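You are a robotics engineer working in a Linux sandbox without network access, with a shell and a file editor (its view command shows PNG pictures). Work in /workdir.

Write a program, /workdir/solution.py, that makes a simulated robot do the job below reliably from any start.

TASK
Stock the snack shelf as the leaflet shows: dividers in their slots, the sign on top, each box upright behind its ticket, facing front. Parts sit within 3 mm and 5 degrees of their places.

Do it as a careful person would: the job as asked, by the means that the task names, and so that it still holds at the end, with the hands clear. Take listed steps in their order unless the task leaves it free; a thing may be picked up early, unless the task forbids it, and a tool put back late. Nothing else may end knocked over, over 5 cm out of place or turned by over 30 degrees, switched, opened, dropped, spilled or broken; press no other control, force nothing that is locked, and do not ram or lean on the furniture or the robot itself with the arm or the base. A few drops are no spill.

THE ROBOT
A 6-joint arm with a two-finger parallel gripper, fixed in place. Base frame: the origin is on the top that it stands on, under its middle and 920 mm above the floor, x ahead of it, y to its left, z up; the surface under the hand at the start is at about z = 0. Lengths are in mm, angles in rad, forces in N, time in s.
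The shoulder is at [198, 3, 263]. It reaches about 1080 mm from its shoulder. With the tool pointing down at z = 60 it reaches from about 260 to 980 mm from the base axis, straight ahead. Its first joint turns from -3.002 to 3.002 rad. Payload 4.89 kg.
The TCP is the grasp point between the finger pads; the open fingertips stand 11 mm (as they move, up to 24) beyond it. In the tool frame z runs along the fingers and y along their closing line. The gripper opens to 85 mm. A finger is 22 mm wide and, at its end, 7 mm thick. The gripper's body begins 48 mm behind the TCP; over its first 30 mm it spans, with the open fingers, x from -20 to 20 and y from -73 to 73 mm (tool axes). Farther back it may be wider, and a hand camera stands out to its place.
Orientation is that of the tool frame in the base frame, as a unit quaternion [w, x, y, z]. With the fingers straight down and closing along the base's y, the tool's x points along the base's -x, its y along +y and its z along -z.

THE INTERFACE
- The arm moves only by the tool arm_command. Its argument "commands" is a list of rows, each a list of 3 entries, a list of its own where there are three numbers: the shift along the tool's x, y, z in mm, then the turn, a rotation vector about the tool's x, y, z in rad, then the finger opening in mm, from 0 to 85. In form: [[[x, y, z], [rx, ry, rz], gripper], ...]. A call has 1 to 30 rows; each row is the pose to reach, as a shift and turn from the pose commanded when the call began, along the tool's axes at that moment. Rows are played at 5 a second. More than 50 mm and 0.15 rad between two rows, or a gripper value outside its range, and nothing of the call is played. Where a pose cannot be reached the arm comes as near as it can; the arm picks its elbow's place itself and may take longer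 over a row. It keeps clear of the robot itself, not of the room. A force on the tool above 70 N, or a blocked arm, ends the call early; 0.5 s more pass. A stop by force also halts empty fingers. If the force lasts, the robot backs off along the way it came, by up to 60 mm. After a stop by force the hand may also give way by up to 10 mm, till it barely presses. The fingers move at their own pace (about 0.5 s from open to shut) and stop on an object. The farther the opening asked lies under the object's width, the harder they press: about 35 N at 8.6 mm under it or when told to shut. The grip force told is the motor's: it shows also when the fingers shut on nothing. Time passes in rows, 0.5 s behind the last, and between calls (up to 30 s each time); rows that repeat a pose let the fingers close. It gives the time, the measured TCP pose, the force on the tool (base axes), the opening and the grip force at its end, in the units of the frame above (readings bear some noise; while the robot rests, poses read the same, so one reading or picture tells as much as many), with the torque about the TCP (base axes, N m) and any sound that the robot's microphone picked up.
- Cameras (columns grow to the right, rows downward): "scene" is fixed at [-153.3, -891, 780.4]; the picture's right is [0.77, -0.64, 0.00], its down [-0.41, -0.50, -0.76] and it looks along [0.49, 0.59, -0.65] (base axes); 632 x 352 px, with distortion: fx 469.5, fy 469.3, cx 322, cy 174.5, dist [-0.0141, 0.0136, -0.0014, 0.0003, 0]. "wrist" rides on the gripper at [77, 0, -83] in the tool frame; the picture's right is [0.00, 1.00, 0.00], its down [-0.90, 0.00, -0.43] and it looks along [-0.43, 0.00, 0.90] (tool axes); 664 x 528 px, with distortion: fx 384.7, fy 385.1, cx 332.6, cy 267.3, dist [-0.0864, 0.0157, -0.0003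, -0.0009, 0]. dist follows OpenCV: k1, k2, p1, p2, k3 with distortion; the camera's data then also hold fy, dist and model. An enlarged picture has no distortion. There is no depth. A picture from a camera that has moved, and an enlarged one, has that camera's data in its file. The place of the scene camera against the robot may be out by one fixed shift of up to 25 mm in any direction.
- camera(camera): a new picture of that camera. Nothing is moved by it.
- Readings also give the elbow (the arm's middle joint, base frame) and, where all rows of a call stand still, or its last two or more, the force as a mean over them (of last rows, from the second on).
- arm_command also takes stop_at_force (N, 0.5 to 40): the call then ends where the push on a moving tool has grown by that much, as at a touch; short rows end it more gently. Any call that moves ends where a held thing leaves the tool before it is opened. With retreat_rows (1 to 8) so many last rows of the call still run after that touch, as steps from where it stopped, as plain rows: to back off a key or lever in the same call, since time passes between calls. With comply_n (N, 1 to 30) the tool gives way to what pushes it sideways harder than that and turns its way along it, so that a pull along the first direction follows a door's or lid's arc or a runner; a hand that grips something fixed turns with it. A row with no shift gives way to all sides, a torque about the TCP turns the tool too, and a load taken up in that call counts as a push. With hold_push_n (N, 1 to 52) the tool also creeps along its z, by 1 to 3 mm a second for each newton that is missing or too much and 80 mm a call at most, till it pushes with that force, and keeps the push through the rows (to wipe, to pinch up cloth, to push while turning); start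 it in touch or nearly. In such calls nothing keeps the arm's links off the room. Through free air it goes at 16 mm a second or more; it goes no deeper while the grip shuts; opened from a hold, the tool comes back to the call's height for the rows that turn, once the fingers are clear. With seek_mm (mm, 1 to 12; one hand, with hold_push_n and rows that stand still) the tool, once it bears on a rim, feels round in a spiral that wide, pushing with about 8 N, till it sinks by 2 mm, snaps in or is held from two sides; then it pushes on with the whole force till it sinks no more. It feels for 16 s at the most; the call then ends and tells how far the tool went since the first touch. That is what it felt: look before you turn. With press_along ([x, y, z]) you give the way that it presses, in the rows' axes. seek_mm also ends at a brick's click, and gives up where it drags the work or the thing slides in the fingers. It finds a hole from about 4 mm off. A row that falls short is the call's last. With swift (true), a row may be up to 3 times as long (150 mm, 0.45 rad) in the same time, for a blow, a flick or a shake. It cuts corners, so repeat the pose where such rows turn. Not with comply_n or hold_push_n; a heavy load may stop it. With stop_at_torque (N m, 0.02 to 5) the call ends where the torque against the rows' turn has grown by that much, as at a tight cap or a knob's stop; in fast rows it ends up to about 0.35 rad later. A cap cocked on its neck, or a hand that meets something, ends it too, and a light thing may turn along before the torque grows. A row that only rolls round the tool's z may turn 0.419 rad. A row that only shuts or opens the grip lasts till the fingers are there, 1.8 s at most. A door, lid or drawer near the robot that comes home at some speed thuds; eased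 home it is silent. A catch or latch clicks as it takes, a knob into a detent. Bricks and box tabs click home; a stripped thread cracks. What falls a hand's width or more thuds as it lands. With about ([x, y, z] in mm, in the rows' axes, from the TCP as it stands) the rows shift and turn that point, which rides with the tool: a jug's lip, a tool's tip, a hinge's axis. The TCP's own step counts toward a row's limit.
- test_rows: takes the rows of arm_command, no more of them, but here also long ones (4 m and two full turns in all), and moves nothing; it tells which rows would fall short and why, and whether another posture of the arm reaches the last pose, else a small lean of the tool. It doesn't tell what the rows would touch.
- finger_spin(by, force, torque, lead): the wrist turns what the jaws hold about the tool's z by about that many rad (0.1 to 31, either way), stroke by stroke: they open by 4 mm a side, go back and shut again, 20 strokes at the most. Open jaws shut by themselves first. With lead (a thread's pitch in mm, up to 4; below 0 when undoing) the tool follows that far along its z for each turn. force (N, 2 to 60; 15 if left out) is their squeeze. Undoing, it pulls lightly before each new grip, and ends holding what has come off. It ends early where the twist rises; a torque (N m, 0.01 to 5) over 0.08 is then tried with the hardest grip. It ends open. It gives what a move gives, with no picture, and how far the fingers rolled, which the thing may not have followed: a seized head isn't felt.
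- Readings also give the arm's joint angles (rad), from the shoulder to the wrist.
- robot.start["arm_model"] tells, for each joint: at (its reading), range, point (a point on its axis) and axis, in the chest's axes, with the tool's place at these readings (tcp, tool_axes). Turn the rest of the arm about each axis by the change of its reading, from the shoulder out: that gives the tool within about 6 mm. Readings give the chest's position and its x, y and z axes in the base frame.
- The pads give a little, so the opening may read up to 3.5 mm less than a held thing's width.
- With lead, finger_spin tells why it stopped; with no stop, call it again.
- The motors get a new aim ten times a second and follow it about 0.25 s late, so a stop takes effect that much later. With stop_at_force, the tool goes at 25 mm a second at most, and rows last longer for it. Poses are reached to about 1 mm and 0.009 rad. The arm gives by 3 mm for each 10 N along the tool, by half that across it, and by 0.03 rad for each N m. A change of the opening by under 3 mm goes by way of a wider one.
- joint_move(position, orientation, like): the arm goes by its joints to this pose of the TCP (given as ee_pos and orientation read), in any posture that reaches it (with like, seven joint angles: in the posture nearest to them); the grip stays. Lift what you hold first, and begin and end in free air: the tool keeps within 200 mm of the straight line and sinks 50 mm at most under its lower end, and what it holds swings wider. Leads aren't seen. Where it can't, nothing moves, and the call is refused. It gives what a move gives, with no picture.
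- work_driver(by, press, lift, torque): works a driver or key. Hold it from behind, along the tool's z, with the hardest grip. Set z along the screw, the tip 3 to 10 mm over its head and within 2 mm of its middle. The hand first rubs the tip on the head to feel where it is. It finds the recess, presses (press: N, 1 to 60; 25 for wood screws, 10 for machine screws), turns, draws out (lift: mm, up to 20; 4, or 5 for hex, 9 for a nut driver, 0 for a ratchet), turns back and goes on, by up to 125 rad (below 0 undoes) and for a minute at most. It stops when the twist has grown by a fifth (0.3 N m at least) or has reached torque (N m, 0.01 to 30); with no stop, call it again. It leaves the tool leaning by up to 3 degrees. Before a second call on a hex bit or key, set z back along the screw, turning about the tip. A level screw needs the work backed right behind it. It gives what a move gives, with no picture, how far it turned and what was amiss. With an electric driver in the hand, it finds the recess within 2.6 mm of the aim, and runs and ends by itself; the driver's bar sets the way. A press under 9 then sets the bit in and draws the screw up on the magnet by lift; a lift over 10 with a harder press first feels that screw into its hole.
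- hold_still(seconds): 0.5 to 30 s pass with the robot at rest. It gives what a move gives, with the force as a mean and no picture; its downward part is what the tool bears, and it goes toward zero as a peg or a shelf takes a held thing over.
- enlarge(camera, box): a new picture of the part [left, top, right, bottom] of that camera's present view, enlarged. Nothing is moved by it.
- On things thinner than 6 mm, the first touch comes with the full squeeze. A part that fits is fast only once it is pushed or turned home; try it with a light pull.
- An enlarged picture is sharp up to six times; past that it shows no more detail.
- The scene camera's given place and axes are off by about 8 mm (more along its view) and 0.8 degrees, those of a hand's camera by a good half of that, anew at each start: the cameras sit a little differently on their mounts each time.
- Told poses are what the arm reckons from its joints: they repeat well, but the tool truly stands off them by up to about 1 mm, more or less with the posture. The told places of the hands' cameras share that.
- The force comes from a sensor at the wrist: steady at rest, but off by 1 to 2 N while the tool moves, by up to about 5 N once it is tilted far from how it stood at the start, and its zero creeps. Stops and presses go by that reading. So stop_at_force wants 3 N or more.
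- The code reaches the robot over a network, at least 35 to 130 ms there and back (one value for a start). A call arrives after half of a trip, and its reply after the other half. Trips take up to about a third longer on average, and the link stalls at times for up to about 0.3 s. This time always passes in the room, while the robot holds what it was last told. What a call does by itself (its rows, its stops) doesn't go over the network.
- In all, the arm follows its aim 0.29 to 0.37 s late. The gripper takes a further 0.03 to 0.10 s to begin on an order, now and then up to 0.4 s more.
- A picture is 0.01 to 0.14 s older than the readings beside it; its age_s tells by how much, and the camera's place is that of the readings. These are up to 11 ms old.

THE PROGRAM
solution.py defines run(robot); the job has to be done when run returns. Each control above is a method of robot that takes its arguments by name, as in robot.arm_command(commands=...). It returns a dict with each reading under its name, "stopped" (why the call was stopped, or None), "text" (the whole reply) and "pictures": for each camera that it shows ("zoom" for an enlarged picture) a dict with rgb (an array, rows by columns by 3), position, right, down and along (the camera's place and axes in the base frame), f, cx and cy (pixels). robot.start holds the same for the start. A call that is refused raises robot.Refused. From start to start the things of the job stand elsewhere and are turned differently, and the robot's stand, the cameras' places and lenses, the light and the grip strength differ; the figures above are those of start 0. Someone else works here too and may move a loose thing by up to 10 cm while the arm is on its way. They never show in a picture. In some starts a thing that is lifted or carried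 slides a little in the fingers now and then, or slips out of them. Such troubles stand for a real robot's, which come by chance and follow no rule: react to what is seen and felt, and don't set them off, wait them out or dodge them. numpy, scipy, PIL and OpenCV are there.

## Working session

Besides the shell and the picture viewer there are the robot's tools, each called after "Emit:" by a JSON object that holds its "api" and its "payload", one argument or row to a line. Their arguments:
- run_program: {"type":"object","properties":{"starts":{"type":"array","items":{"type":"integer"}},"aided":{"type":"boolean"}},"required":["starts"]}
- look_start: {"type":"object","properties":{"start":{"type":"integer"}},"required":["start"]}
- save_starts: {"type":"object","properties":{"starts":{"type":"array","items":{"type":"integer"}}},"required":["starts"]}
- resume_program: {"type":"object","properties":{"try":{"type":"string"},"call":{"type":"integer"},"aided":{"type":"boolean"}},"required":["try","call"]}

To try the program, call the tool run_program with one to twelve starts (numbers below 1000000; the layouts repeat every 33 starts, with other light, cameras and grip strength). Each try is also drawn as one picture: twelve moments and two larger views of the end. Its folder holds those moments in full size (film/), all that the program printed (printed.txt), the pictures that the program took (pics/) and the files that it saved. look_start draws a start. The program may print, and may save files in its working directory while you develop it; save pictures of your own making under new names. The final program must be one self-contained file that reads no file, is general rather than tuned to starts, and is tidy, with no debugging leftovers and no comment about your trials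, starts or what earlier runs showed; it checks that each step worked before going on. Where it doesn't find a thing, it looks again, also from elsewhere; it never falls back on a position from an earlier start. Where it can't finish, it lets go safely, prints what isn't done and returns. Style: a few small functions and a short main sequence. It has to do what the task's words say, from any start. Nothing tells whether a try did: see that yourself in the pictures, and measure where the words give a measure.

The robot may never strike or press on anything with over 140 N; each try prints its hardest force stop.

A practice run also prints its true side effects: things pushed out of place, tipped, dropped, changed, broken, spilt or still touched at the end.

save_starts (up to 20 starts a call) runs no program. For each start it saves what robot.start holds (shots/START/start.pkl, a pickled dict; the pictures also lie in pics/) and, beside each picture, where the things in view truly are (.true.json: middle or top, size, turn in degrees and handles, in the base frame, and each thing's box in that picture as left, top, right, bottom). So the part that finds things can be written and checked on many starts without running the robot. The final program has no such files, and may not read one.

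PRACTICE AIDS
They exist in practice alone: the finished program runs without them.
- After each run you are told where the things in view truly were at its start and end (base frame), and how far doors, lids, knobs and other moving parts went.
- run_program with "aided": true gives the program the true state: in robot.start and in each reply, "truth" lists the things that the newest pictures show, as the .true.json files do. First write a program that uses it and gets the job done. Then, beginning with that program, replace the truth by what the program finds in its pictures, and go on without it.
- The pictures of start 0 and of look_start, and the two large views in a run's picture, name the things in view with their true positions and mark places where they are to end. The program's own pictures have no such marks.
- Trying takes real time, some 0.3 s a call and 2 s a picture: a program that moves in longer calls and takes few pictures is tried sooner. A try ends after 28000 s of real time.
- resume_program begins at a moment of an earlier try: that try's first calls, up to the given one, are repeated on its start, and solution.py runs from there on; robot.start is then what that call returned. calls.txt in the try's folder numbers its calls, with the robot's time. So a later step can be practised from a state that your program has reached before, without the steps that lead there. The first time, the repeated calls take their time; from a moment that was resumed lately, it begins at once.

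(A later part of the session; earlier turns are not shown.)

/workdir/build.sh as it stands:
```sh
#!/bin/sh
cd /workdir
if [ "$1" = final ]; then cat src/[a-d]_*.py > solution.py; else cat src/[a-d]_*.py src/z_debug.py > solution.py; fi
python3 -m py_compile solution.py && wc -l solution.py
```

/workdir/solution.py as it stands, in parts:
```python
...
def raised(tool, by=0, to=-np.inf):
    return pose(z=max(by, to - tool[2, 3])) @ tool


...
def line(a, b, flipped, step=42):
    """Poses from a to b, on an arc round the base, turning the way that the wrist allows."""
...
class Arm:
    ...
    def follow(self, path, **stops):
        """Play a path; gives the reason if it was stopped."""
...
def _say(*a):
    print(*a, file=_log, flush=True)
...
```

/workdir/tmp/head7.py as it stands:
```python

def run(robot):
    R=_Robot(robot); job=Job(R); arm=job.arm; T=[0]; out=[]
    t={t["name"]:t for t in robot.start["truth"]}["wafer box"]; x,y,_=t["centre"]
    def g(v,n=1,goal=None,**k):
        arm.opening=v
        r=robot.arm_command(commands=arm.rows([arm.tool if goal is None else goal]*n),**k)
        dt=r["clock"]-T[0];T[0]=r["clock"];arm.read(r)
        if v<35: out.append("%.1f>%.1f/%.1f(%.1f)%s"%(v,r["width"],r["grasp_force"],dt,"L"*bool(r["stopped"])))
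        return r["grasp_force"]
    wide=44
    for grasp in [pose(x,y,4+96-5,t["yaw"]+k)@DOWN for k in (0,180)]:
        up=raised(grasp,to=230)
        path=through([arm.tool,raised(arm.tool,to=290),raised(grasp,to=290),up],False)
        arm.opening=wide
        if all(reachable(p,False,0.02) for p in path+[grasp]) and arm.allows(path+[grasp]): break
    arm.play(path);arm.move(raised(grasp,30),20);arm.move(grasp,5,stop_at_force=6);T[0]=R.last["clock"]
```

Emit:
{"api": "run_program", "payload": {
  "starts": [170,133],
  "aided": true
}}

```text
start 170: the program ran to its end; ended at 40 s after 36 calls; force stops 0; side effects: none; picture: runs/070_start170/film.png
truly, at the start (base frame, mm): stepped snack shelf middle [369.0, -13.0, 56.0], turned -89.0 degrees; gummy box middle [316.0, 429.0, 34.0], turned -91.0 degrees; shelf divider middle [311.0, 355.0, 30.0], turned -93.0 degrees; mint box middle [380.0, 300.0, 39.0], turned -92.0 degrees; shelf divider middle [310.0, 325.0, 30.0], turned -93.0 degrees; toffee box middle [452.0, 296.0, 37.0], turned -91.0 degrees; shelf divider middle [277.0, -348.0, 30.0], turned -92.0 degrees; fig roll box middle [351.0, -300.0, 41.0], turned -95.0 degrees; shelf divider middle [278.0, -318.0, 30.0], turned -92.0 degrees; almond box middle [339.0, -425.0, 38.0], turned -122.0 degrees; pretzel box middle [459.0, 409.0, 54.0], turned -94.0 degrees; shelf divider middle [308.0, 295.0, 30.0], turned -93.0 degrees; wafer box middle [406.0, 417.0, 52.0], turned 88.0 degrees; shelf divider middle [306.0, 265.0, 30.0], turned -93.0 degrees; cocoa box middle [419.0, -417.0, 56.0], turned -90.0 degrees; shelf divider middle [280.0, -288.0, 30.0], turned -92.0 degrees
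truly, at the end (base frame, mm): stepped snack shelf middle [369.0, -13.0, 56.0], turned -89.0 degrees; gummy box middle [316.0, 429.0, 34.0], turned -91.0 degrees; shelf divider middle [311.0, 355.0, 30.0], turned -93.0 degrees; mint box middle [380.0, 300.0, 39.0], turned -92.0 degrees; shelf divider middle [310.0, 325.0, 30.0], turned -93.0 degrees; toffee box middle [452.0, 296.0, 37.0], turned -91.0 degrees; shelf divider middle [277.0, -348.0, 30.0], turned -92.0 degrees; fig roll box middle [351.0, -300.0, 41.0], turned -95.0 degrees; shelf divider middle [278.0, -318.0, 30.0], turned -92.0 degrees; almond box middle [339.0, -425.0, 38.0], turned -122.0 degrees; pretzel box middle [459.0, 409.0, 54.0], turned -94.0 degrees; shelf divider middle [308.0, 295.0, 30.0], turned -93.0 degrees; wafer box middle [406.0, 418.0, 52.0], turned 88.0 degrees; shelf divider middle [306.0, 265.0, 30.0], turned -93.0 degrees; cocoa box middle [419.0, -417.0, 56.0], turned -90.0 degrees; shelf divider middle [280.0, -288.0, 30.0], turned -92.0 degrees

start 133: the program ran to its end; ended at 36 s after 37 calls; force stops 0; side effects: none; picture: runs/070_start133/film.png
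truly, at the start (base frame, mm): stepped snack shelf middle [277.0, 185.0, 56.0], turned -49.0 degrees; gummy box middle [-52.0, 458.0, 34.0], turned -40.0 degrees; shelf divider middle [3.0, 409.0, 30.0], turned -42.0 degrees; mint box middle [89.0, 428.0, 39.0], turned -41.0 degrees; shelf divider middle [25.0, 389.0, 30.0], turned -42.0 degrees; shelf divider middle [502.0, -96.0, 30.0], turned -43.0 degrees; fig roll box middle [514.0, -8.0, 41.0], turned -46.0 degrees; shelf divider middle [480.0, -75.0, 30.0], turned -43.0 degrees; almond box middle [598.0, -85.0, 38.0], turned -42.0 degrees; pretzel box middle [69.0, 557.0, 54.0], turned 150.0 degrees; shelf divider middle [47.0, 368.0, 30.0], turned -42.0 degrees; wafer box middle [-2.0, 493.0, 52.0], turned -71.0 degrees; shelf divider middle [70.0, 348.0, 30.0], turned -42.0 degrees; cocoa box middle [646.0, -32.0, 56.0], turned -41.0 degrees; shelf divider middle [458.0, -55.0, 30.0], turned -43.0 degrees; oat box middle [557.0, -146.0, 50.0], turned -41.0 degrees
truly, at the end (base frame, mm): stepped snack shelf middle [277.0, 185.0, 56.0], turned -49.0 degrees; gummy box middle [-52.0, 458.0, 34.0], turned -40.0 degrees; shelf divider middle [3.0, 409.0, 30.0], turned -42.0 degrees; mint box middle [89.0, 428.0, 39.0], turned -41.0 degrees; shelf divider middle [25.0, 389.0, 30.0], turned -42.0 degrees; toffee box middle [129.0, 480.0, 37.0], turned -123.0 degrees; shelf divider middle [502.0, -96.0, 30.0], turned -43.0 degrees; fig roll box middle [514.0, -8.0, 41.0], turned -46.0 degrees; shelf divider middle [480.0, -75.0, 30.0], turned -43.0 degrees; almond box middle [598.0, -85.0, 38.0], turned -42.0 degrees; pretzel box middle [69.0, 557.0, 54.0], turned 150.0 degrees; shelf divider middle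 [47.0, 368.0, 30.0], turned -42.0 degrees; wafer box middle [-2.0, 493.0, 52.0], turned -71.0 degrees; shelf divider middle [70.0, 348.0, 30.0], turned -42.0 degrees; cocoa box middle [646.0, -32.0, 56.0], turned -41.0 degrees; shelf divider middle [458.0, -55.0, 30.0], turned -43.0 degrees
```

```bash
cd /workdir; for r in runs/070*; do echo $r; grep "^P" $r/log.txt | cut -c1-250; cat $r/printed.txt | tail -3; done
```

```text
runs/070_start133
P 28.8>29.4/1.3(0.9) ['stopped', 'text', 'taken', 'truth', 'pictures']
P 28.8>29.4/1.4(1.5) ['stopped', 'text', 'taken', 'truth', 'pictures']
P 28.8>29.4/2.0(0.9) ['stopped', 'text', 'taken', 'truth', 'pictures']
P 28.8>29.4/1.8(0.9) ['stopped', 'text', 'taken', 'truth', 'pictures']
P 28.8>29.4/2.1(0.9) ['stopped', 'text', 'every row is in reach', 'truth', 'pictures']
P 28.8>29.4/2.0(0.9) ['stopped', 'text', 'every row is in reach', 'truth', 'pictures']
P 28.8>29.4/2.2(0.9) ['stopped', 'text', 'every row is in reach', 'truth', 'pictures']
P 28.8>29.4/2.2(1.5) ['stopped', 'text', 'every row is in reach', 'truth', 'pictures']
P 28.8>29.4/2.6(0.9) ['stopped', 'text', 'every row is in reach', 'truth', 'pictures']
P 28.8>29.4/2.5(0.9) ['stopped', 'text', 'every row is in reach', 'truth', 'pictures']
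runs/070_start170
P 28.8>29.6/1.8(1.6) ['stopped', 'text', 'taken', 'truth', 'pictures']
P 28.8>29.6/2.1(1.6) ['stopped', 'text', 'taken', 'truth', 'pictures']
P 28.8>29.6/2.1(0.9) ['stopped', 'text', 'taken', 'truth', 'pictures']
P 28.8>29.6/1.8(1.6) ['stopped', 'text', 'taken', 'truth', 'pictures']
P 28.8>29.6/2.0(1.6) ['stopped', 'text', 'every row is in reach', 'truth', 'pictures']
P 28.8>29.6/2.4(1.6) ['stopped', 'text', 'every row is in reach', 'truth', 'pictures']
P 28.8>29.6/1.3(1.6) ['stopped', 'text', 'every row is in reach', 'truth', 'pictures']
P 28.8>29.6/1.7(0.9) ['stopped', 'text', 'every row is in reach', 'truth', 'pictures']
P 28.8>29.6/1.3(1.6) ['stopped', 'text', 'every row is in reach', 'truth', 'pictures']
P 28.8>29.6/2.0(1.0) ['stopped', 'text', 'every row is in reach', 'truth', 'pictures']
```

```bash
cd /workdir && cat > tmp/body.py <<'EOF'
    for i in range(26):
        g(56);g(44,1,raised(grasp,4 if i<16 else 0))
        f=g(28.8,1,grasp) if i<16 else g(28.8,1 if i<21 else 3)
        if i<21: f=g(28.8,2)
        out.append("|")
        if f<0.3 and arm.width<29.35: break
    _say("P",*out)
    g(44);arm.follow(line(arm.tool,up,False))
EOF
./build.sh; cat tmp/head7.py tmp/body.py >> solution.py
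```

```text
1387 solution.py
```

Emit:
{"api": "run_program", "payload": {
  "starts": [170,133],
  "aided": true
}}

```text
start 170: the program ran to its end; ended at 133 s after 105 calls; force stops 0; side effects: none; picture: runs/071_start170/film.png
truly, at the start (base frame, mm): stepped snack shelf middle [369.0, -13.0, 56.0], turned -89.0 degrees; gummy box middle [316.0, 429.0, 34.0], turned -91.0 degrees; shelf divider middle [311.0, 355.0, 30.0], turned -93.0 degrees; mint box middle [380.0, 300.0, 39.0], turned -92.0 degrees; shelf divider middle [310.0, 325.0, 30.0], turned -93.0 degrees; toffee box middle [452.0, 296.0, 37.0], turned -91.0 degrees; shelf divider middle [277.0, -348.0, 30.0], turned -92.0 degrees; fig roll box middle [351.0, -300.0, 41.0], turned -95.0 degrees; shelf divider middle [278.0, -318.0, 30.0], turned -92.0 degrees; almond box middle [339.0, -425.0, 38.0], turned -122.0 degrees; pretzel box middle [459.0, 409.0, 54.0], turned -94.0 degrees; shelf divider middle [308.0, 295.0, 30.0], turned -93.0 degrees; wafer box middle [406.0, 417.0, 52.0], turned 88.0 degrees; shelf divider middle [306.0, 265.0, 30.0], turned -93.0 degrees; cocoa box middle [419.0, -417.0, 56.0], turned -90.0 degrees; shelf divider middle [280.0, -288.0, 30.0], turned -92.0 degrees
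truly, at the end (base frame, mm): stepped snack shelf middle [369.0, -13.0, 56.0], turned -89.0 degrees; gummy box middle [316.0, 429.0, 34.0], turned -91.0 degrees; shelf divider middle [311.0, 355.0, 30.0], turned -93.0 degrees; mint box middle [380.0, 300.0, 39.0], turned -92.0 degrees; shelf divider middle [310.0, 325.0, 30.0], turned -93.0 degrees; toffee box middle [452.0, 296.0, 37.0], turned -91.0 degrees; shelf divider middle [277.0, -348.0, 30.0], turned -92.0 degrees; fig roll box middle [351.0, -300.0, 41.0], turned -95.0 degrees; shelf divider middle [278.0, -318.0, 30.0], turned -92.0 degrees; almond box middle [339.0, -425.0, 38.0], turned -122.0 degrees; pretzel box middle [459.0, 410.0, 54.0], turned -95.0 degrees; shelf divider middle [308.0, 295.0, 30.0], turned -93.0 degrees; wafer box middle [406.0, 417.0, 52.0], turned 88.0 degrees; shelf divider middle [306.0, 265.0, 30.0], turned -93.0 degrees; cocoa box middle [419.0, -417.0, 56.0], turned -90.0 degrees; shelf divider middle [280.0, -288.0, 30.0], turned -92.0 degrees

start 133: the program ran to its end; ended at 124 s after 106 calls; force stops 0; side effects: none; picture: runs/071_start133/film.png
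truly, at the start (base frame, mm): stepped snack shelf middle [277.0, 185.0, 56.0], turned -49.0 degrees; gummy box middle [-52.0, 458.0, 34.0], turned -40.0 degrees; shelf divider middle [3.0, 409.0, 30.0], turned -42.0 degrees; mint box middle [89.0, 428.0, 39.0], turned -41.0 degrees; shelf divider middle [25.0, 389.0, 30.0], turned -42.0 degrees; shelf divider middle [502.0, -96.0, 30.0], turned -43.0 degrees; fig roll box middle [514.0, -8.0, 41.0], turned -46.0 degrees; shelf divider middle [480.0, -75.0, 30.0], turned -43.0 degrees; almond box middle [598.0, -85.0, 38.0], turned -42.0 degrees; pretzel box middle [69.0, 557.0, 54.0], turned 150.0 degrees; shelf divider middle [47.0, 368.0, 30.0], turned -42.0 degrees; wafer box middle [-2.0, 493.0, 52.0], turned -71.0 degrees; shelf divider middle [70.0, 348.0, 30.0], turned -42.0 degrees; cocoa box middle [646.0, -32.0, 56.0], turned -41.0 degrees; shelf divider middle [458.0, -55.0, 30.0], turned -43.0 degrees; oat box middle [557.0, -146.0, 50.0], turned -41.0 degrees
truly, at the end (base frame, mm): stepped snack shelf middle [277.0, 185.0, 56.0], turned -49.0 degrees; gummy box middle [-52.0, 458.0, 34.0], turned -40.0 degrees; shelf divider middle [3.0, 408.0, 30.0], turned -42.0 degrees; mint box middle [89.0, 428.0, 39.0], turned -41.0 degrees; shelf divider middle [25.0, 388.0, 30.0], turned -42.0 degrees; toffee box middle [129.0, 480.0, 37.0], turned -123.0 degrees; shelf divider middle [502.0, -96.0, 30.0], turned -43.0 degrees; fig roll box middle [514.0, -8.0, 41.0], turned -46.0 degrees; shelf divider middle [480.0, -75.0, 30.0], turned -43.0 degrees; almond box middle [598.0, -85.0, 38.0], turned -42.0 degrees; pretzel box middle [69.0, 557.0, 54.0], turned 150.0 degrees; shelf divider middle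 [47.0, 368.0, 30.0], turned -42.0 degrees; wafer box middle [-1.0, 491.0, 52.0], turned -71.0 degrees; shelf divider middle [70.0, 348.0, 30.0], turned -42.0 degrees; cocoa box middle [646.0, -32.0, 56.0], turned -41.0 degrees; shelf divider middle [458.0, -55.0, 30.0], turned -43.0 degrees
```

```bash
cd /workdir; for r in runs/071*; do echo $r; grep "^P" $r/log.txt | sed 's/28.8>//g'; cat $r/printed.txt | tail -3; done
```

```text
runs/071_start133
P 29.4/4.6(0.9) 29.4/1.9(1.1) | 29.4/2.4(0.9) 29.4/1.8(1.1) | 29.4/1.4(0.9) 29.4/2.3(1.1) | 29.4/1.5(0.9) 29.4/1.6(1.1) | 29.4/1.9(1.5) 29.4/2.2(1.1) | 29.4/2.3(0.9) 29.4/1.8(1.1) | 29.4/2.0(0.9) 29.4/2.2(1.1) | 29.4/1.8(0.9) 29.4/2.2(1.1) | 29.4/1.9(1.6) 29.4/2.0(1.1) | 29.4/2.5(1.5) 29.4/1.3(1.1) | 29.4/2.3(0.9) 29.4/2.2(1.1) | 29.4/2.3(0.9) 29.4/2.3(1.1) | 29.4/2.3(0.9) 29.4/2.1(1.1) | 29.4/2.2(1.5) 29.4/2.2(1.1) | 29.4/2.3(0.9) 29.4/2.3(1.1) | 29.4/2.4(1.5) 29.4/2.0(1.1) | 29.4/2.0(1.1) 29.4/2.2(1.1) | 29.4/1.9(1.1) 29.4/2.2(1.1) | 29.4/2.0(1.1) 29.4/2.2(1.1) | 29.4/1.5(1.1) 29.4/2.2(1.1) | 29.4/2.0(1.1) 29.4/2.1(1.1) | 29.4/2.3(1.5) | 29.4/1.8(1.9) | 29.4/1.5(1.5) | 29.4/2.2(1.5) | 29.4/1.9(1.5) |
runs/071_start170
P 29.6/4.8(1.0) 30.1/1.3(1.1) | 29.6/1.6(1.6) 29.6/2.5(1.1) | 29.6/1.8(0.9) 29.6/2.1(1.2) | 29.6/2.0(0.9) 29.6/1.8(1.2) | 29.6/2.0(0.9) 29.6/2.1(1.2) | 29.6/2.3(0.9) 29.6/2.0(1.2) | 29.6/2.1(0.9) 29.6/1.6(1.2) | 29.6/2.2(0.9) 29.6/2.6(1.2) | 29.6/1.9(1.6) 29.6/1.6(1.1) | 29.6/2.1(1.6) 29.6/2.3(1.1) | 29.6/1.9(1.6) 29.6/1.9(1.2) | 29.6/1.6(1.6) 29.6/2.1(1.2) | 29.6/2.0(1.6) 29.6/1.9(1.2) | 29.6/2.4(1.6) 29.6/2.1(1.2) | 29.6/1.7(1.6) 29.6/1.9(1.1) | 29.6/2.4(1.6) 29.6/1.9(1.2) | 29.6/2.1(1.2) 29.6/2.1(1.1) | 29.6/2.0(1.2) 29.6/1.9(1.1) | 29.6/2.4(1.2) 29.6/2.1(1.1) | 29.6/2.5(1.1) 29.6/1.9(1.1) | 29.6/1.6(1.2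) 29.6/2.1(1.1) | 29.6/2.5(1.5) | 29.6/1.7(1.6) | 29.6/2.5(1.6) | 29.6/2.2(1.5) | 29.6/2.4(1.5) |
```

```bash
cd /workdir && cat > tmp/body.py <<'EOF'
    for a in [29.25]*4+[29.1]*4+[28.95]*4:
        f=g(a,3);f=g(a,2)
        out.append("|")
        g(54);g(44)
    _say("P",*out)
    g(44);arm.follow(line(arm.tool,up,False))
EOF
./build.sh; cat tmp/head7.py tmp/body.py >> solution.py
```

```text
1387 solution.py
```

Emit:
{"api": "run_program", "payload": {
  "starts": [170,133,58,48],
  "aided": true
}}

```text
start 170: the program ran to its end; ended at 71 s after 54 calls; force stops 0; side effects: none; picture: runs/072_start170/film.png
truly, at the start (base frame, mm): stepped snack shelf middle [369.0, -13.0, 56.0], turned -89.0 degrees; gummy box middle [316.0, 429.0, 34.0], turned -91.0 degrees; shelf divider middle [311.0, 355.0, 30.0], turned -93.0 degrees; mint box middle [380.0, 300.0, 39.0], turned -92.0 degrees; shelf divider middle [310.0, 325.0, 30.0], turned -93.0 degrees; toffee box middle [452.0, 296.0, 37.0], turned -91.0 degrees; shelf divider middle [277.0, -348.0, 30.0], turned -92.0 degrees; fig roll box middle [351.0, -300.0, 41.0], turned -95.0 degrees; shelf divider middle [278.0, -318.0, 30.0], turned -92.0 degrees; almond box middle [339.0, -425.0, 38.0], turned -122.0 degrees; pretzel box middle [459.0, 409.0, 54.0], turned -94.0 degrees; shelf divider middle [308.0, 295.0, 30.0], turned -93.0 degrees; wafer box middle [406.0, 417.0, 52.0], turned 88.0 degrees; shelf divider middle [306.0, 265.0, 30.0], turned -93.0 degrees; cocoa box middle [419.0, -417.0, 56.0], turned -90.0 degrees; shelf divider middle [280.0, -288.0, 30.0], turned -92.0 degrees
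truly, at the end (base frame, mm): stepped snack shelf middle [369.0, -13.0, 56.0], turned -89.0 degrees; gummy box middle [316.0, 429.0, 34.0], turned -91.0 degrees; shelf divider middle [311.0, 355.0, 30.0], turned -93.0 degrees; mint box middle [380.0, 300.0, 39.0], turned -92.0 degrees; shelf divider middle [310.0, 325.0, 30.0], turned -93.0 degrees; toffee box middle [452.0, 296.0, 37.0], turned -91.0 degrees; shelf divider middle [277.0, -348.0, 30.0], turned -92.0 degrees; fig roll box middle [351.0, -300.0, 41.0], turned -95.0 degrees; shelf divider middle [278.0, -318.0, 30.0], turned -92.0 degrees; almond box middle [339.0, -425.0, 38.0], turned -122.0 degrees; pretzel box middle [459.0, 410.0, 54.0], turned -95.0 degrees; shelf divider middle [308.0, 295.0, 30.0], turned -93.0 degrees; wafer box middle [407.0, 416.0, 52.0], turned 88.0 degrees; shelf divider middle [306.0, 265.0, 30.0], turned -93.0 degrees; cocoa box middle [419.0, -417.0, 56.0], turned -90.0 degrees; shelf divider middle [280.0, -288.0, 30.0], turned -92.0 degrees

start 133: the program ran to its end; ended at 70 s after 55 calls; force stops 0; side effects: none; picture: runs/072_start133/film.png
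truly, at the start (base frame, mm): stepped snack shelf middle [277.0, 185.0, 56.0], turned -49.0 degrees; gummy box middle [-52.0, 458.0, 34.0], turned -40.0 degrees; shelf divider middle [3.0, 409.0, 30.0], turned -42.0 degrees; mint box middle [89.0, 428.0, 39.0], turned -41.0 degrees; shelf divider middle [25.0, 389.0, 30.0], turned -42.0 degrees; shelf divider middle [502.0, -96.0, 30.0], turned -43.0 degrees; fig roll box middle [514.0, -8.0, 41.0], turned -46.0 degrees; shelf divider middle [480.0, -75.0, 30.0], turned -43.0 degrees; almond box middle [598.0, -85.0, 38.0], turned -42.0 degrees; pretzel box middle [69.0, 557.0, 54.0], turned 150.0 degrees; shelf divider middle [47.0, 368.0, 30.0], turned -42.0 degrees; wafer box middle [-2.0, 493.0, 52.0], turned -71.0 degrees; shelf divider middle [70.0, 348.0, 30.0], turned -42.0 degrees; cocoa box middle [646.0, -32.0, 56.0], turned -41.0 degrees; shelf divider middle [458.0, -55.0, 30.0], turned -43.0 degrees; oat box middle [557.0, -146.0, 50.0], turned -41.0 degrees
truly, at the end (base frame, mm): stepped snack shelf middle [277.0, 185.0, 56.0], turned -49.0 degrees; gummy box middle [-52.0, 458.0, 34.0], turned -40.0 degrees; shelf divider middle [3.0, 409.0, 30.0], turned -42.0 degrees; mint box middle [89.0, 428.0, 39.0], turned -41.0 degrees; shelf divider middle [25.0, 389.0, 30.0], turned -42.0 degrees; toffee box middle [129.0, 480.0, 37.0], turned -123.0 degrees; shelf divider middle [502.0, -96.0, 30.0], turned -43.0 degrees; fig roll box middle [514.0, -8.0, 41.0], turned -46.0 degrees; shelf divider middle [480.0, -75.0, 30.0], turned -43.0 degrees; almond box middle [598.0, -85.0, 38.0], turned -42.0 degrees; pretzel box middle [69.0, 557.0, 54.0], turned 150.0 degrees; shelf divider middle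 [47.0, 368.0, 30.0], turned -42.0 degrees; wafer box middle [-2.0, 493.0, 52.0], turned -71.0 degrees; shelf divider middle [70.0, 348.0, 30.0], turned -42.0 degrees; cocoa box middle [646.0, -32.0, 56.0], turned -41.0 degrees; shelf divider middle [458.0, -55.0, 30.0], turned -43.0 degrees

start 58: the program ran to its end; ended at 74 s after 54 calls; force stops 0; side effects: none; picture: runs/072_start58/film.png
truly, at the start (base frame, mm): stepped snack shelf middle [322.0, -167.0, 56.0], turned -89.0 degrees; gummy box middle [299.0, 257.0, 34.0], turned -148.0 degrees; shelf divider middle [302.0, 206.0, 30.0], turned -96.0 degrees; mint box middle [368.0, 147.0, 39.0], turned -95.0 degrees; shelf divider middle [299.0, 176.0, 30.0], turned -96.0 degrees; toffee box middle [440.0, 140.0, 37.0], turned -94.0 degrees; shelf divider middle [282.0, -542.0, 30.0], turned -92.0 degrees; fig roll box middle [356.0, -494.0, 41.0], turned -95.0 degrees; shelf divider middle [283.0, -512.0, 30.0], turned -92.0 degrees; almond box middle [351.0, -608.0, 38.0], turned -91.0 degrees; pretzel box middle [466.0, 234.0, 54.0], turned -104.0 degrees; shelf divider middle [296.0, 146.0, 30.0], turned -96.0 degrees; wafer box middle [380.0, 261.0, 52.0], turned -99.0 degrees; shelf divider middle [292.0, 116.0, 30.0], turned -96.0 degrees; cocoa box middle [423.0, -611.0, 56.0], turned -90.0 degrees; shelf divider middle [284.0, -482.0, 30.0], turned -92.0 degrees
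truly, at the end (base frame, mm): stepped snack shelf middle [322.0, -167.0, 56.0], turned -89.0 degrees; gummy box middle [299.0, 257.0, 34.0], turned -148.0 degrees; shelf divider middle [302.0, 206.0, 30.0], turned -96.0 degrees; mint box middle [368.0, 147.0, 39.0], turned -95.0 degrees; shelf divider middle [299.0, 176.0, 30.0], turned -96.0 degrees; toffee box middle [440.0, 140.0, 37.0], turned -94.0 degrees; shelf divider middle [282.0, -542.0, 30.0], turned -92.0 degrees; fig roll box middle [356.0, -494.0, 41.0], turned -95.0 degrees; shelf divider middle [283.0, -512.0, 30.0], turned -92.0 degrees; almond box middle [351.0, -608.0, 38.0], turned -91.0 degrees; pretzel box middle [466.0, 234.0, 54.0], turned -104.0 degrees; shelf divider middle [296.0, 146.0, 30.0], turned -96.0 degrees; wafer box middle [380.0, 261.0, 52.0], turned -99.0 degrees; shelf divider middle [292.0, 116.0, 30.0], turned -96.0 degrees; cocoa box middle [423.0, -611.0, 56.0], turned -90.0 degrees; shelf divider middle [284.0, -482.0, 30.0], turned -92.0 degrees

start 48: the program ran to its end; ended at 75 s after 55 calls; force stops 0; side effects: none; picture: runs/072_start48/film.png
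truly, at the start (base frame, mm): stepped snack shelf middle [350.0, -30.0, 56.0], turned -92.0 degrees; gummy box middle [316.0, 382.0, 34.0], turned 77.0 degrees; shelf divider middle [313.0, 322.0, 30.0], turned -87.0 degrees; mint box middle [387.0, 275.0, 39.0], turned -86.0 degrees; shelf divider middle [314.0, 292.0, 30.0], turned -87.0 degrees; toffee box middle [459.0, 279.0, 37.0], turned -85.0 degrees; shelf divider middle [271.0, -406.0, 30.0], turned -91.0 degrees; fig roll box middle [344.0, -356.0, 41.0], turned -94.0 degrees; shelf divider middle [271.0, -376.0, 30.0], turned -91.0 degrees; almond box middle [342.0, -470.0, 38.0], turned -90.0 degrees; pretzel box middle [453.0, 393.0, 54.0], turned -88.0 degrees; shelf divider middle [316.0, 262.0, 30.0], turned -87.0 degrees; wafer box middle [381.0, 389.0, 52.0], turned -90.0 degrees; shelf divider middle [317.0, 232.0, 30.0], turned -87.0 degrees; cocoa box middle [414.0, -471.0, 56.0], turned -89.0 degrees; shelf divider middle [272.0, -346.0, 30.0], turned -91.0 degrees
truly, at the end (base frame, mm): stepped snack shelf middle [350.0, -30.0, 56.0], turned -92.0 degrees; gummy box middle [316.0, 382.0, 34.0], turned 77.0 degrees; shelf divider middle [313.0, 322.0, 30.0], turned -87.0 degrees; mint box middle [387.0, 275.0, 39.0], turned -86.0 degrees; shelf divider middle [314.0, 292.0, 30.0], turned -87.0 degrees; toffee box middle [459.0, 279.0, 37.0], turned -85.0 degrees; almond box middle [342.0, -470.0, 38.0], turned -90.0 degrees; pretzel box middle [453.0, 393.0, 54.0], turned -88.0 degrees; shelf divider middle [316.0, 262.0, 30.0], turned -87.0 degrees; wafer box middle [380.0, 389.0, 52.0], turned -90.0 degrees; shelf divider middle [317.0, 232.0, 30.0], turned -87.0 degrees; cocoa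 box middle [414.0, -471.0, 56.0], turned -89.0 degrees; oat box middle [279.0, -464.0, 50.0], turned 0.0 degrees; cheese bite box middle [416.0, -357.0, 54.0], turned -92.0 degrees; header sign middle [516.0, 339.0, 77.0], turned -87.0 degrees; stock tray middle [404.0, 333.0, 14.0], turned -87.0 degrees
```

```bash
cd /workdir; for r in runs/072*; do echo $r; grep "^P" $r/log.txt | sed 's/2[89]\..>//g'; cat $r/printed.txt | tail -3; done
```

```text
runs/072_start133
P 29.4/1.6(1.5) 29.4/1.4(1.1) | 30.1/0.7(1.5) 30.1/1.0(1.1) | 29.4/1.7(1.5) 29.4/2.1(1.1) | 30.1/0.5(1.5) 30.1/0.1(1.1) | 29.4/1.6(1.5) 29.4/1.0(1.1) | 29.4/2.0(1.5) 29.4/1.6(1.1) | 30.1/0.1(1.5) 30.1/0.6(1.1) | 29.4/2.1(1.5) 29.4/1.3(1.1) | 29.4/1.5(1.5) 29.4/1.8(1.1) | 29.4/2.2(1.5) 29.4/1.9(1.1) | 29.4/1.9(1.5) 29.4/1.8(1.1) | 30.1/0.5(1.5) 30.1/0.4(1.1) |
runs/072_start170
P 29.6/1.2(1.6) 29.6/1.5(1.1) | 30.1/0.0(1.5) 30.1/0.5(1.2) | 29.6/1.5(1.5) 29.6/1.6(1.2) | 30.1/0.7(1.6) 30.1/1.1(1.1) | 29.6/1.7(2.0) 29.6/1.4(1.1) | 30.1/0.3(1.5) 30.1/1.0(1.2) | 29.6/1.3(1.5) 29.6/1.5(1.2) | 30.1/0.2(1.6) 30.1/0.8(1.1) | 29.6/1.3(1.5) 29.6/1.1(1.2) | 29.6/1.8(1.6) 29.6/1.5(1.1) | 30.1/0.7(1.5) 30.1/0.8(1.2) | 29.6/1.6(1.5) 29.6/1.5(1.1) |
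runs/072_start48
P 29.7/3.3(1.6) 29.7/2.6(1.2) | 30.0/0.6(1.6) 30.0/0.9(1.2) | 30.0/0.9(2.0) 30.0/0.7(1.1) | 29.7/2.5(1.6) 29.7/2.1(1.2) | 30.0/1.5(1.6) 30.0/0.9(1.2) | 29.7/2.7(1.6) 29.7/2.8(1.2) | 29.7/0.7(1.5) 29.7/1.6(1.2) | 29.7/2.8(1.6) 29.7/2.8(1.2) | 29.7/1.0(1.6) 29.7/1.4(1.2) | 29.7/3.0(1.6) 29.7/2.8(1.2) | 29.7/1.2(1.6) 29.7/1.4(1.2) | 29.7/3.1(1.6) 29.7/2.6(1.2) |
runs/072_start58
P 29.7/1.9(1.6) 29.7/1.4(1.1) | 29.9/0.6(1.6) 29.9/0.6(1.2) | 29.7/1.6(1.6) 29.7/1.8(1.2) | 29.9/1.0(1.8) 29.9/1.0(1.2) | 29.7/1.0(1.6) 29.7/2.0(1.1) | 29.9/0.1(1.6) 29.9/0.6(1.2) | 29.7/1.8(1.6) 29.7/2.1(1.2) | 29.9/0.8(1.6) 29.9/0.7(1.1) | 29.7/1.6(1.6) 29.7/1.8(1.2) | 29.7/1.9(1.6) 29.7/2.0(1.2) | 29.9/1.2(1.6) 29.9/0.9(1.2) | 29.7/1.7(1.6) 29.7/1.4(1.1) |
```

```bash
cd /workdir; ls; wc -l src/*; cat build.sh; cat src/a_geometry.py
```

```text
__pycache__
build.sh
data.py
dev.py
e1.py
e2.py
e3.py
e4.py
e5.py
e6.py
e7.py
fitshelf.py
g2.py
g3.py
g4.py
g5.py
g6.py
g7.py
geo.py
grips.py
kin.py
lg.sh
lg2.sh
lib.py
log.txt
mk.py
mk2.py
mkp2.py
mkp3.py
mkprobe.py
moved.py
pics
probe.py
pv.py
rep.py
runs
sheet.py
shots
sim.py
solution.py
src
start0
sub.py
t1.py
t10.py
t11.py
t12.py
t13.py
t14.py
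t15.py
t16.py
t17.py
t18.py
t19.py
t2.py
t20.py
t21.py
t22.py
t23.py
t24.py
t25.py
t26.py
t27.py
t28.py
t3.py
t30.py
t31.py
t32.py
t33.py
t34.py
t35.py
t36.py
t37.py
t38.py
t39.py
t4.py
t40.py
t41.py
t42.py
t43.py
t44.py
t45.py
t46.py
t47.py
t48.py
t49.py
t5.py
t50.py
t51.py
t52.py
t53.py
t54.py
t55.py
t56.py
t57.py
t58.py
t59.py
t6.py
t60.py
t61.py
t62.py
t63.py
t64.py
t7.py
t8.py
t9.py
tmp
vis.py
  264 src/a_geometry.py
  285 src/b_vision.py
  196 src/c_arm.py
  509 src/d_job.py
  133 src/z_debug.py
 1387 total
#!/bin/sh
cd /workdir
if [ "$1" = final ]; then cat src/[a-d]_*.py > solution.py; else cat src/[a-d]_*.py src/z_debug.py > solution.py; fi
python3 -m py_compile solution.py && wc -l solution.py
"""Stock the snack shelf as its leaflet shows: dividers, sign, back row, front row.

Things are found by fitting their edges to wrist-camera pictures. Poses are 4 x 4 matrices in
mm, angles are in degrees unless said otherwise. A part's own frame lies in the middle of its
top: x along its width, y to its back, z up. The shelf's lies in the middle of its underside.
"""
from contextlib import suppress
from dataclasses import dataclass, field, replace
from functools import cached_property, lru_cache
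from heapq import heappop, heappush
from itertools import groupby, islice, product

import cv2
import numpy as np
from numpy.linalg import inv, norm
from scipy.optimize import least_squares
from scipy.spatial.transform import Rotation


# ---------------------------------------------------------------- geometry

def frame(rotation, position):
    result = np.eye(4)
    result[:3, :3], result[:3, 3] = rotation.as_matrix(), position
    return result


def pose(x=0, y=0, z=0, yaw=0, pitch=0, roll=0):
    return frame(Rotation.from_euler("ZYX", [yaw, pitch, roll], degrees=True), (x, y, z))


def twist(six):
    """The pose for a shift and a rotation vector."""
    return frame(Rotation.from_rotvec(six[3:], degrees=True), six[:3])


def offset(a, b):
    """Shift and rotation vector from pose a to pose b, in a's axes."""
    step = inv(a) @ b
    return np.r_[step[:3, 3], Rotation.from_matrix(step[:3, :3]).as_rotvec(degrees=True)]


def apply(transform, points):
    return points @ transform[:3, :3].T + transform[:3, 3]


def heading(transform):
    """How far a pose is turned about the vertical, judged by its y axis."""
    return np.degrees(np.arctan2(-transform[0, 1], transform[1, 1]))


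def bearing(transform):
    """The direction in which a pose lies from the robot."""
    return np.degrees(np.arctan2(transform[1, 3], transform[0, 3]))


def facing(transform):
    """The pose turned by a quarter, so that its x axis points away from the robot."""
    return transform @ pose(yaw=90 if transform[:2, 1] @ transform[:2, 3] > 0 else -90)


def block(x0, x1, y0, y1, z0, z1):
    return x0, x1, [(y0, z0), (y1, z0), (y1, z1), (y0, z1)]


def patch(x0, x1, y0, y1, z0=0, z1=0):
    """Points spread over a rectangle."""
    axes = [np.linspace(a, b, 1 + int(abs(b - a) / 2)) for a, b in ((x0, x1), (y0, y1), (z0, z1))]
    return np.array(list(product(*axes)))


class Shape:
    """Convex prisms along x, each (x0, x1, counter-clockwise outline in y and z). On a plain
    shape all faces have one colour."""

    def __init__(self, prisms, spacing=3.0, plain=False):
        points, ways, planes, corners = [], [], [], []
        for x0, x1, outline in prisms:
            ends = [np.array([(x, y, z) for y, z in outline], float) for x in (x0, x1)]
            edges = {(*a, *b) for a, b in zip(*ends)}
            edges |= {(*end[i - 1], *end[i]) for end in ends for i in range(len(end))}
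            for a, b in (np.reshape(edge, (2, 3)) for edge in sorted(edges)):
                if norm(b - a) > 1:
                    count = int(np.ceil(norm(b - a) / spacing))
                    points += list(a + np.outer((np.arange(count) + 0.5) / count, b - a))
                    ways += [(b - a) / norm(b - a)] * count
            faces = [(-1, 0, 0, x0), (1, 0, 0, -x1)]
            for a, b in zip(np.roll(ends[0], 1, 0), ends[0]):
                out = np.cross(b - a, (1, 0, 0)) / norm(b - a)
                faces.append((*out, -out @ a))
            planes.append((faces + faces)[:7])
            corners.append(np.vstack(ends))
        self.points, self.ways = np.array(points), np.array(ways)
        self.planes, self.corners, self.plain = np.array(planes), corners, plain

    def faces(self, where):
        return self.planes @ inv(where)


def distance(points, faces):
    """A lower bound of each point's distance from the solids; below zero inside them."""
    return (faces[..., :3] @ points.T + faces[..., 3:]).max(1).min(0)


def hidden(points, eye, faces):
    """Which points a solid hides from the eye."""
    a = faces[..., :3] @ points.T + faces[..., 3:] + 0.15
    b = faces[..., :3] @ eye[:, None] + faces[..., 3:] + 0.15
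    cut = a / (a - b + 1e-12)
    enters = np.where((a > 0) & (b < 0), cut, 0).max(1)
    leaves = np.where((a < 0) & (b > 0), cut, 1).min(1)
    return ((enters < leaves) & ~((a > 0) & (b > 0)).any(1)).any(0)


# ---------------------------------------------------------------- the things

TRAY_FLOOR = 4
WHITE = None
HALF_TURN = pose(yaw=180)
# Each tier of the shelf: the middle of its lane, its floor, its slots, and its boxes from left
# to right as (name, width, height, hue, saturation, the side of the lid that bears the date
# label, and how far the fingers pinch it: firmly enough, yet without crushing the contents).
TIERS = [
    (20.3, 78, (-103.9, -29.3, 51.3, 113.9),
     [("pretzels", 88, 100, 217, 0.56, 1, 4.2), ("wafers", 66, 96, 50, 0.69, 1, 1.2),
      ("cocoa", 72, 104, 22, 0.46, 1, 4.2), ("oats", 54, 92, 182, 0.49, 1, 4.2),
      ("cheese bites", 78, 100, 3, 0.6, -1, 4.2)]),
    (-54.8, 22, (-137.9, -51.3, 23.3, 119.9),
     [("gummies", 54, 60, 343, 0.33, -1, 2.4), ("mints", 78, 70, 120, 0.39, -1, 4.2),
      ("toffee", 66, 66, 30, 0.7, -1, 4.2), ("fig rolls", 88, 74, 275, 0.41, -1, 2.4),
      ("almonds", 72, 68, 0, 0, 1, 4.2)]),
]
INNER_END, SLOT_DEPTH, SOCKET_Y, SOCKET_TOP, SOCKET_DEPTH = 198.2, 14, 69.4, 112, 26


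@dataclass(eq=False)
class Thing:
    name: str
    shape: Shape
    size: tuple                                   # width, thickness, height
    outline: Shape                                # the edges that show while it stands
    top: Shape = None                             # those of them that tell its place best
    skin: np.ndarray = None                       # points in print that show between the fingers
    paint: list = field(default_factory=list)     # (colour, weight, points)
    lettering: np.ndarray = None                  # points in print that a half turn would miss
    place: np.ndarray = None                      # where it belongs, in the shelf's frame
    socket: float = 0                             # how deep it plugs in there
    reversible: bool = False                      # whether it may go in either way round
    pinch: float = 7                              # how far under its size the fingers shut
    depth: float = 0                              # how far they should reach down its sides
    fallen: bool = False                          # whether it stands in for a part on its side
    at: np.ndarray = None                         # where it was last seen
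    near: np.ndarray = None                       # where it was lost from sight
    done: bool = False

    @property
    def brittle(self):
        """Whether a bump would crack it while it is held."""
        return self.pinch < 2


def make_shelf():
    end, wall = INNER_END, [(-76.3, 0), (76.3, 0), (76.3, 112), (-1.4, 112), (-76.3, 50)]
    prisms = [(-end - 5, -end, wall), (end, end + 5, wall)]
    for y, floor, slots, _ in TIERS:
        prisms += [block(-end, end, y - 21.8, y - 18, 0, floor + 12),
                   block(-end, end, y + 18, y + 21.8, 0, floor + 12),
                   block(-end, end, y - 18, y + 18, 0, floor)]
        prisms += [block(x - 2.3, x + 2.3, y - 18, y + 18, floor - 0.5, floor) for x in slots]
    for x in (-70, 70):
        prisms += [block(x - a, x + a, SOCKET_Y - b, SOCKET_Y + b, low, SOCKET_TOP)
                   for a, b, low in ((9.8, 5.2, 0), (6.8, 2.3, SOCKET_TOP - 0.5))]
    shape = Shape(prisms, spacing=5)
    return Thing("shelf", shape, (406, 153, 0), shape)


def make_divider(name, x, y, floor):
    around = [patch(-15, 15, 6, 8), patch(-15, 15, -8, -6),
              patch(20, 28, -2, 2), patch(-28, -20, -2, 2)]
    paint = [(WHITE, 1, patch(-15, 15, -1, 1)), (WHITE, -1, np.vstack(around))]
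    whole, upper = (Shape([block(-17, 17, -2, 2, -z, 0)], 1.4, plain=True) for z in (52, 52 - SLOT_DEPTH))
    return Thing(name, whole, (34, 4, 52), upper, upper, None, paint, socket=SLOT_DEPTH, depth=32,
                 place=pose(x, y, floor - SLOT_DEPTH + 52, yaw=90), reversible=True)


def make_sign():
    whole, upper = (Shape([block(-100, 100, -2, 2, -50, 0), block(-76, -64, -2, 2, -z, -50),
                           block(64, 76, -2, 2, -z, -50)], 2) for z in (145, 145 - SOCKET_DEPTH))
    paint = [(WHITE, 1, patch(-98, 98, -1, 1)),
             (WHITE, -0.7, np.vstack([patch(-98, 98, 5, 7), patch(-98, 98, -7, -5)]))]
    return Thing("sign", whole, (200, 4, 145), upper, upper, None, paint, socket=SOCKET_DEPTH, depth=46,
                 place=pose(0, SOCKET_Y, SOCKET_TOP - SOCKET_DEPTH + 145))


def make_box(name, width, height, hue, saturation, side, pinch, x, y, floor):
    """On a coloured lid the date label and the fold of the flap show as edges."""
    half, label = width / 2 - 0.4, sorted((0.088 * width * side, 0.459 * width * side))
    plain = patch(2 - half, half - 2, -13, -6)
    folds, labels, paint = (-14.6, 14.6), [], [(WHITE, 1, plain)]
    if saturation:
        folds, labels = (-14.6, -12.4, 14.6), [block(*label, -3.5, 9.9, -0.5, 0)]
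        paint = [((hue, saturation), 0.7, plain),
                 (WHITE, 0.3, patch(label[0] + 1, label[1] - 1, -2, 9))]
    panels = [block(-half, half, a, b, -height, 0) for a, b in zip(folds, folds[1:])]
    whole = Shape([block(-half, half, -15, 15, -height, 0)])
    skin = np.vstack([patch(2 - half, half - 2, -11, 11)]
                     + [patch(x, x, -11, 11, 3 - height, -3) for x in (-half, half)])
    return Thing(name, whole, (width, 30, height), Shape(panels + labels, 2.5),
                 Shape([block(-half, half, -14.6, 14.6, -0.5, 0)] + labels, 1.5), skin, paint,
                 patch(6 - half, half - 6, 2.2, 4.4),
                 place=pose(x, y, floor + height), pinch=pinch, depth=40)


@lru_cache
def fallen_forms(part):
    """Stand-ins for a part that lies on another side. Turning their x axis up stands the part
    up, or brings it a quarter turn nearer to that."""
    (x, y, z), (width, _, height), forms = np.eye(3), part.size, []
    sides = [(y, z if width < 80 else x), (x, z)] + [(-z, x)] * (not part.socket)
    for up, new_up in sides * (width < 100):
        axes = np.array([new_up, np.cross(up, new_up), up]).T
        a, b, c = size = tuple(int(side) for side in part.size @ abs(axes))
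        inside = pose(z=-height / 2) @ frame(Rotation.from_matrix(axes), up * c / 2)
        shape = Shape([block(-a / 2, a / 2, -b / 2, b / 2, -c, 0)], 2)
        paint = [(part.paint[0][0], 1, patch(2 - a / 2, a / 2 - 2, 2 - b / 2, b / 2 - 2))]
        form = Thing(part.name, shape, size, shape, shape, None, paint, pinch=part.pinch,
                     depth=min(c - 1, 40), socket=part.socket, reversible=part.reversible, fallen=True)
        if part.socket:
            form.place = part.place @ inside
        else:
            form.lettering = apply(inv(inside), patch(6 - width / 2, width / 2 - 6, -4, 4))
        forms.append(form)
    return forms


def make_steps():
    """The parts of each of the leaflet's steps."""
    dividers, boxes = [], []
    for row, (y, floor, slots, snacks) in zip(("back", "front"), TIERS):
        dividers.append([make_divider(f"{row} divider {i + 1}", x, y, floor)
                         for i, x in enumerate(slots)])
        sides = np.array([-INNER_END - 2, *slots, INNER_END + 2])
        boxes.append([make_box(*snack, x, y, floor)
                      for snack, x in zip(snacks, (sides[:-1] + sides[1:]) / 2)])
    return dividers + [[make_sign()]] + boxes


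def fingertip(opening):
    """How far the fingertips stand beyond the TCP."""
    return 24.4 - 13.4 * ((opening - 8) / 77) ** 2


@lru_cache
def hand_shape(opening):
    """Fingers, links and body, then the wrist and the camera, in the tool frame."""
    y, tip, knuckle = opening / 2, fingertip(opening), 62 + 0.13 * opening
    right = [(11, [(y, tip - 38), (y + 7.5, tip - 38), (y + 7.5, tip), (y, tip)]),
             (14, [(y, tip - 56), (y + 31, tip - 51), (y + 7.5, tip - 33), (y, tip - 33)]),
             (20, [(8, -90), (knuckle, -90), (knuckle, -64), (y + 31, tip - 51), (y, tip - 51)])]
    prisms = [(-x, x, side) for x, outline in right
              for side in (outline, [(-a, b) for a, b in outline[::-1]])]
    prisms += [block(-20, 20, -38, 38, -78, -48), block(-40, 40, -40, 40, -200, -78),
               block(40, 100, -45, 45, -115, -75)]
    return Shape(prisms, spacing=6)
```

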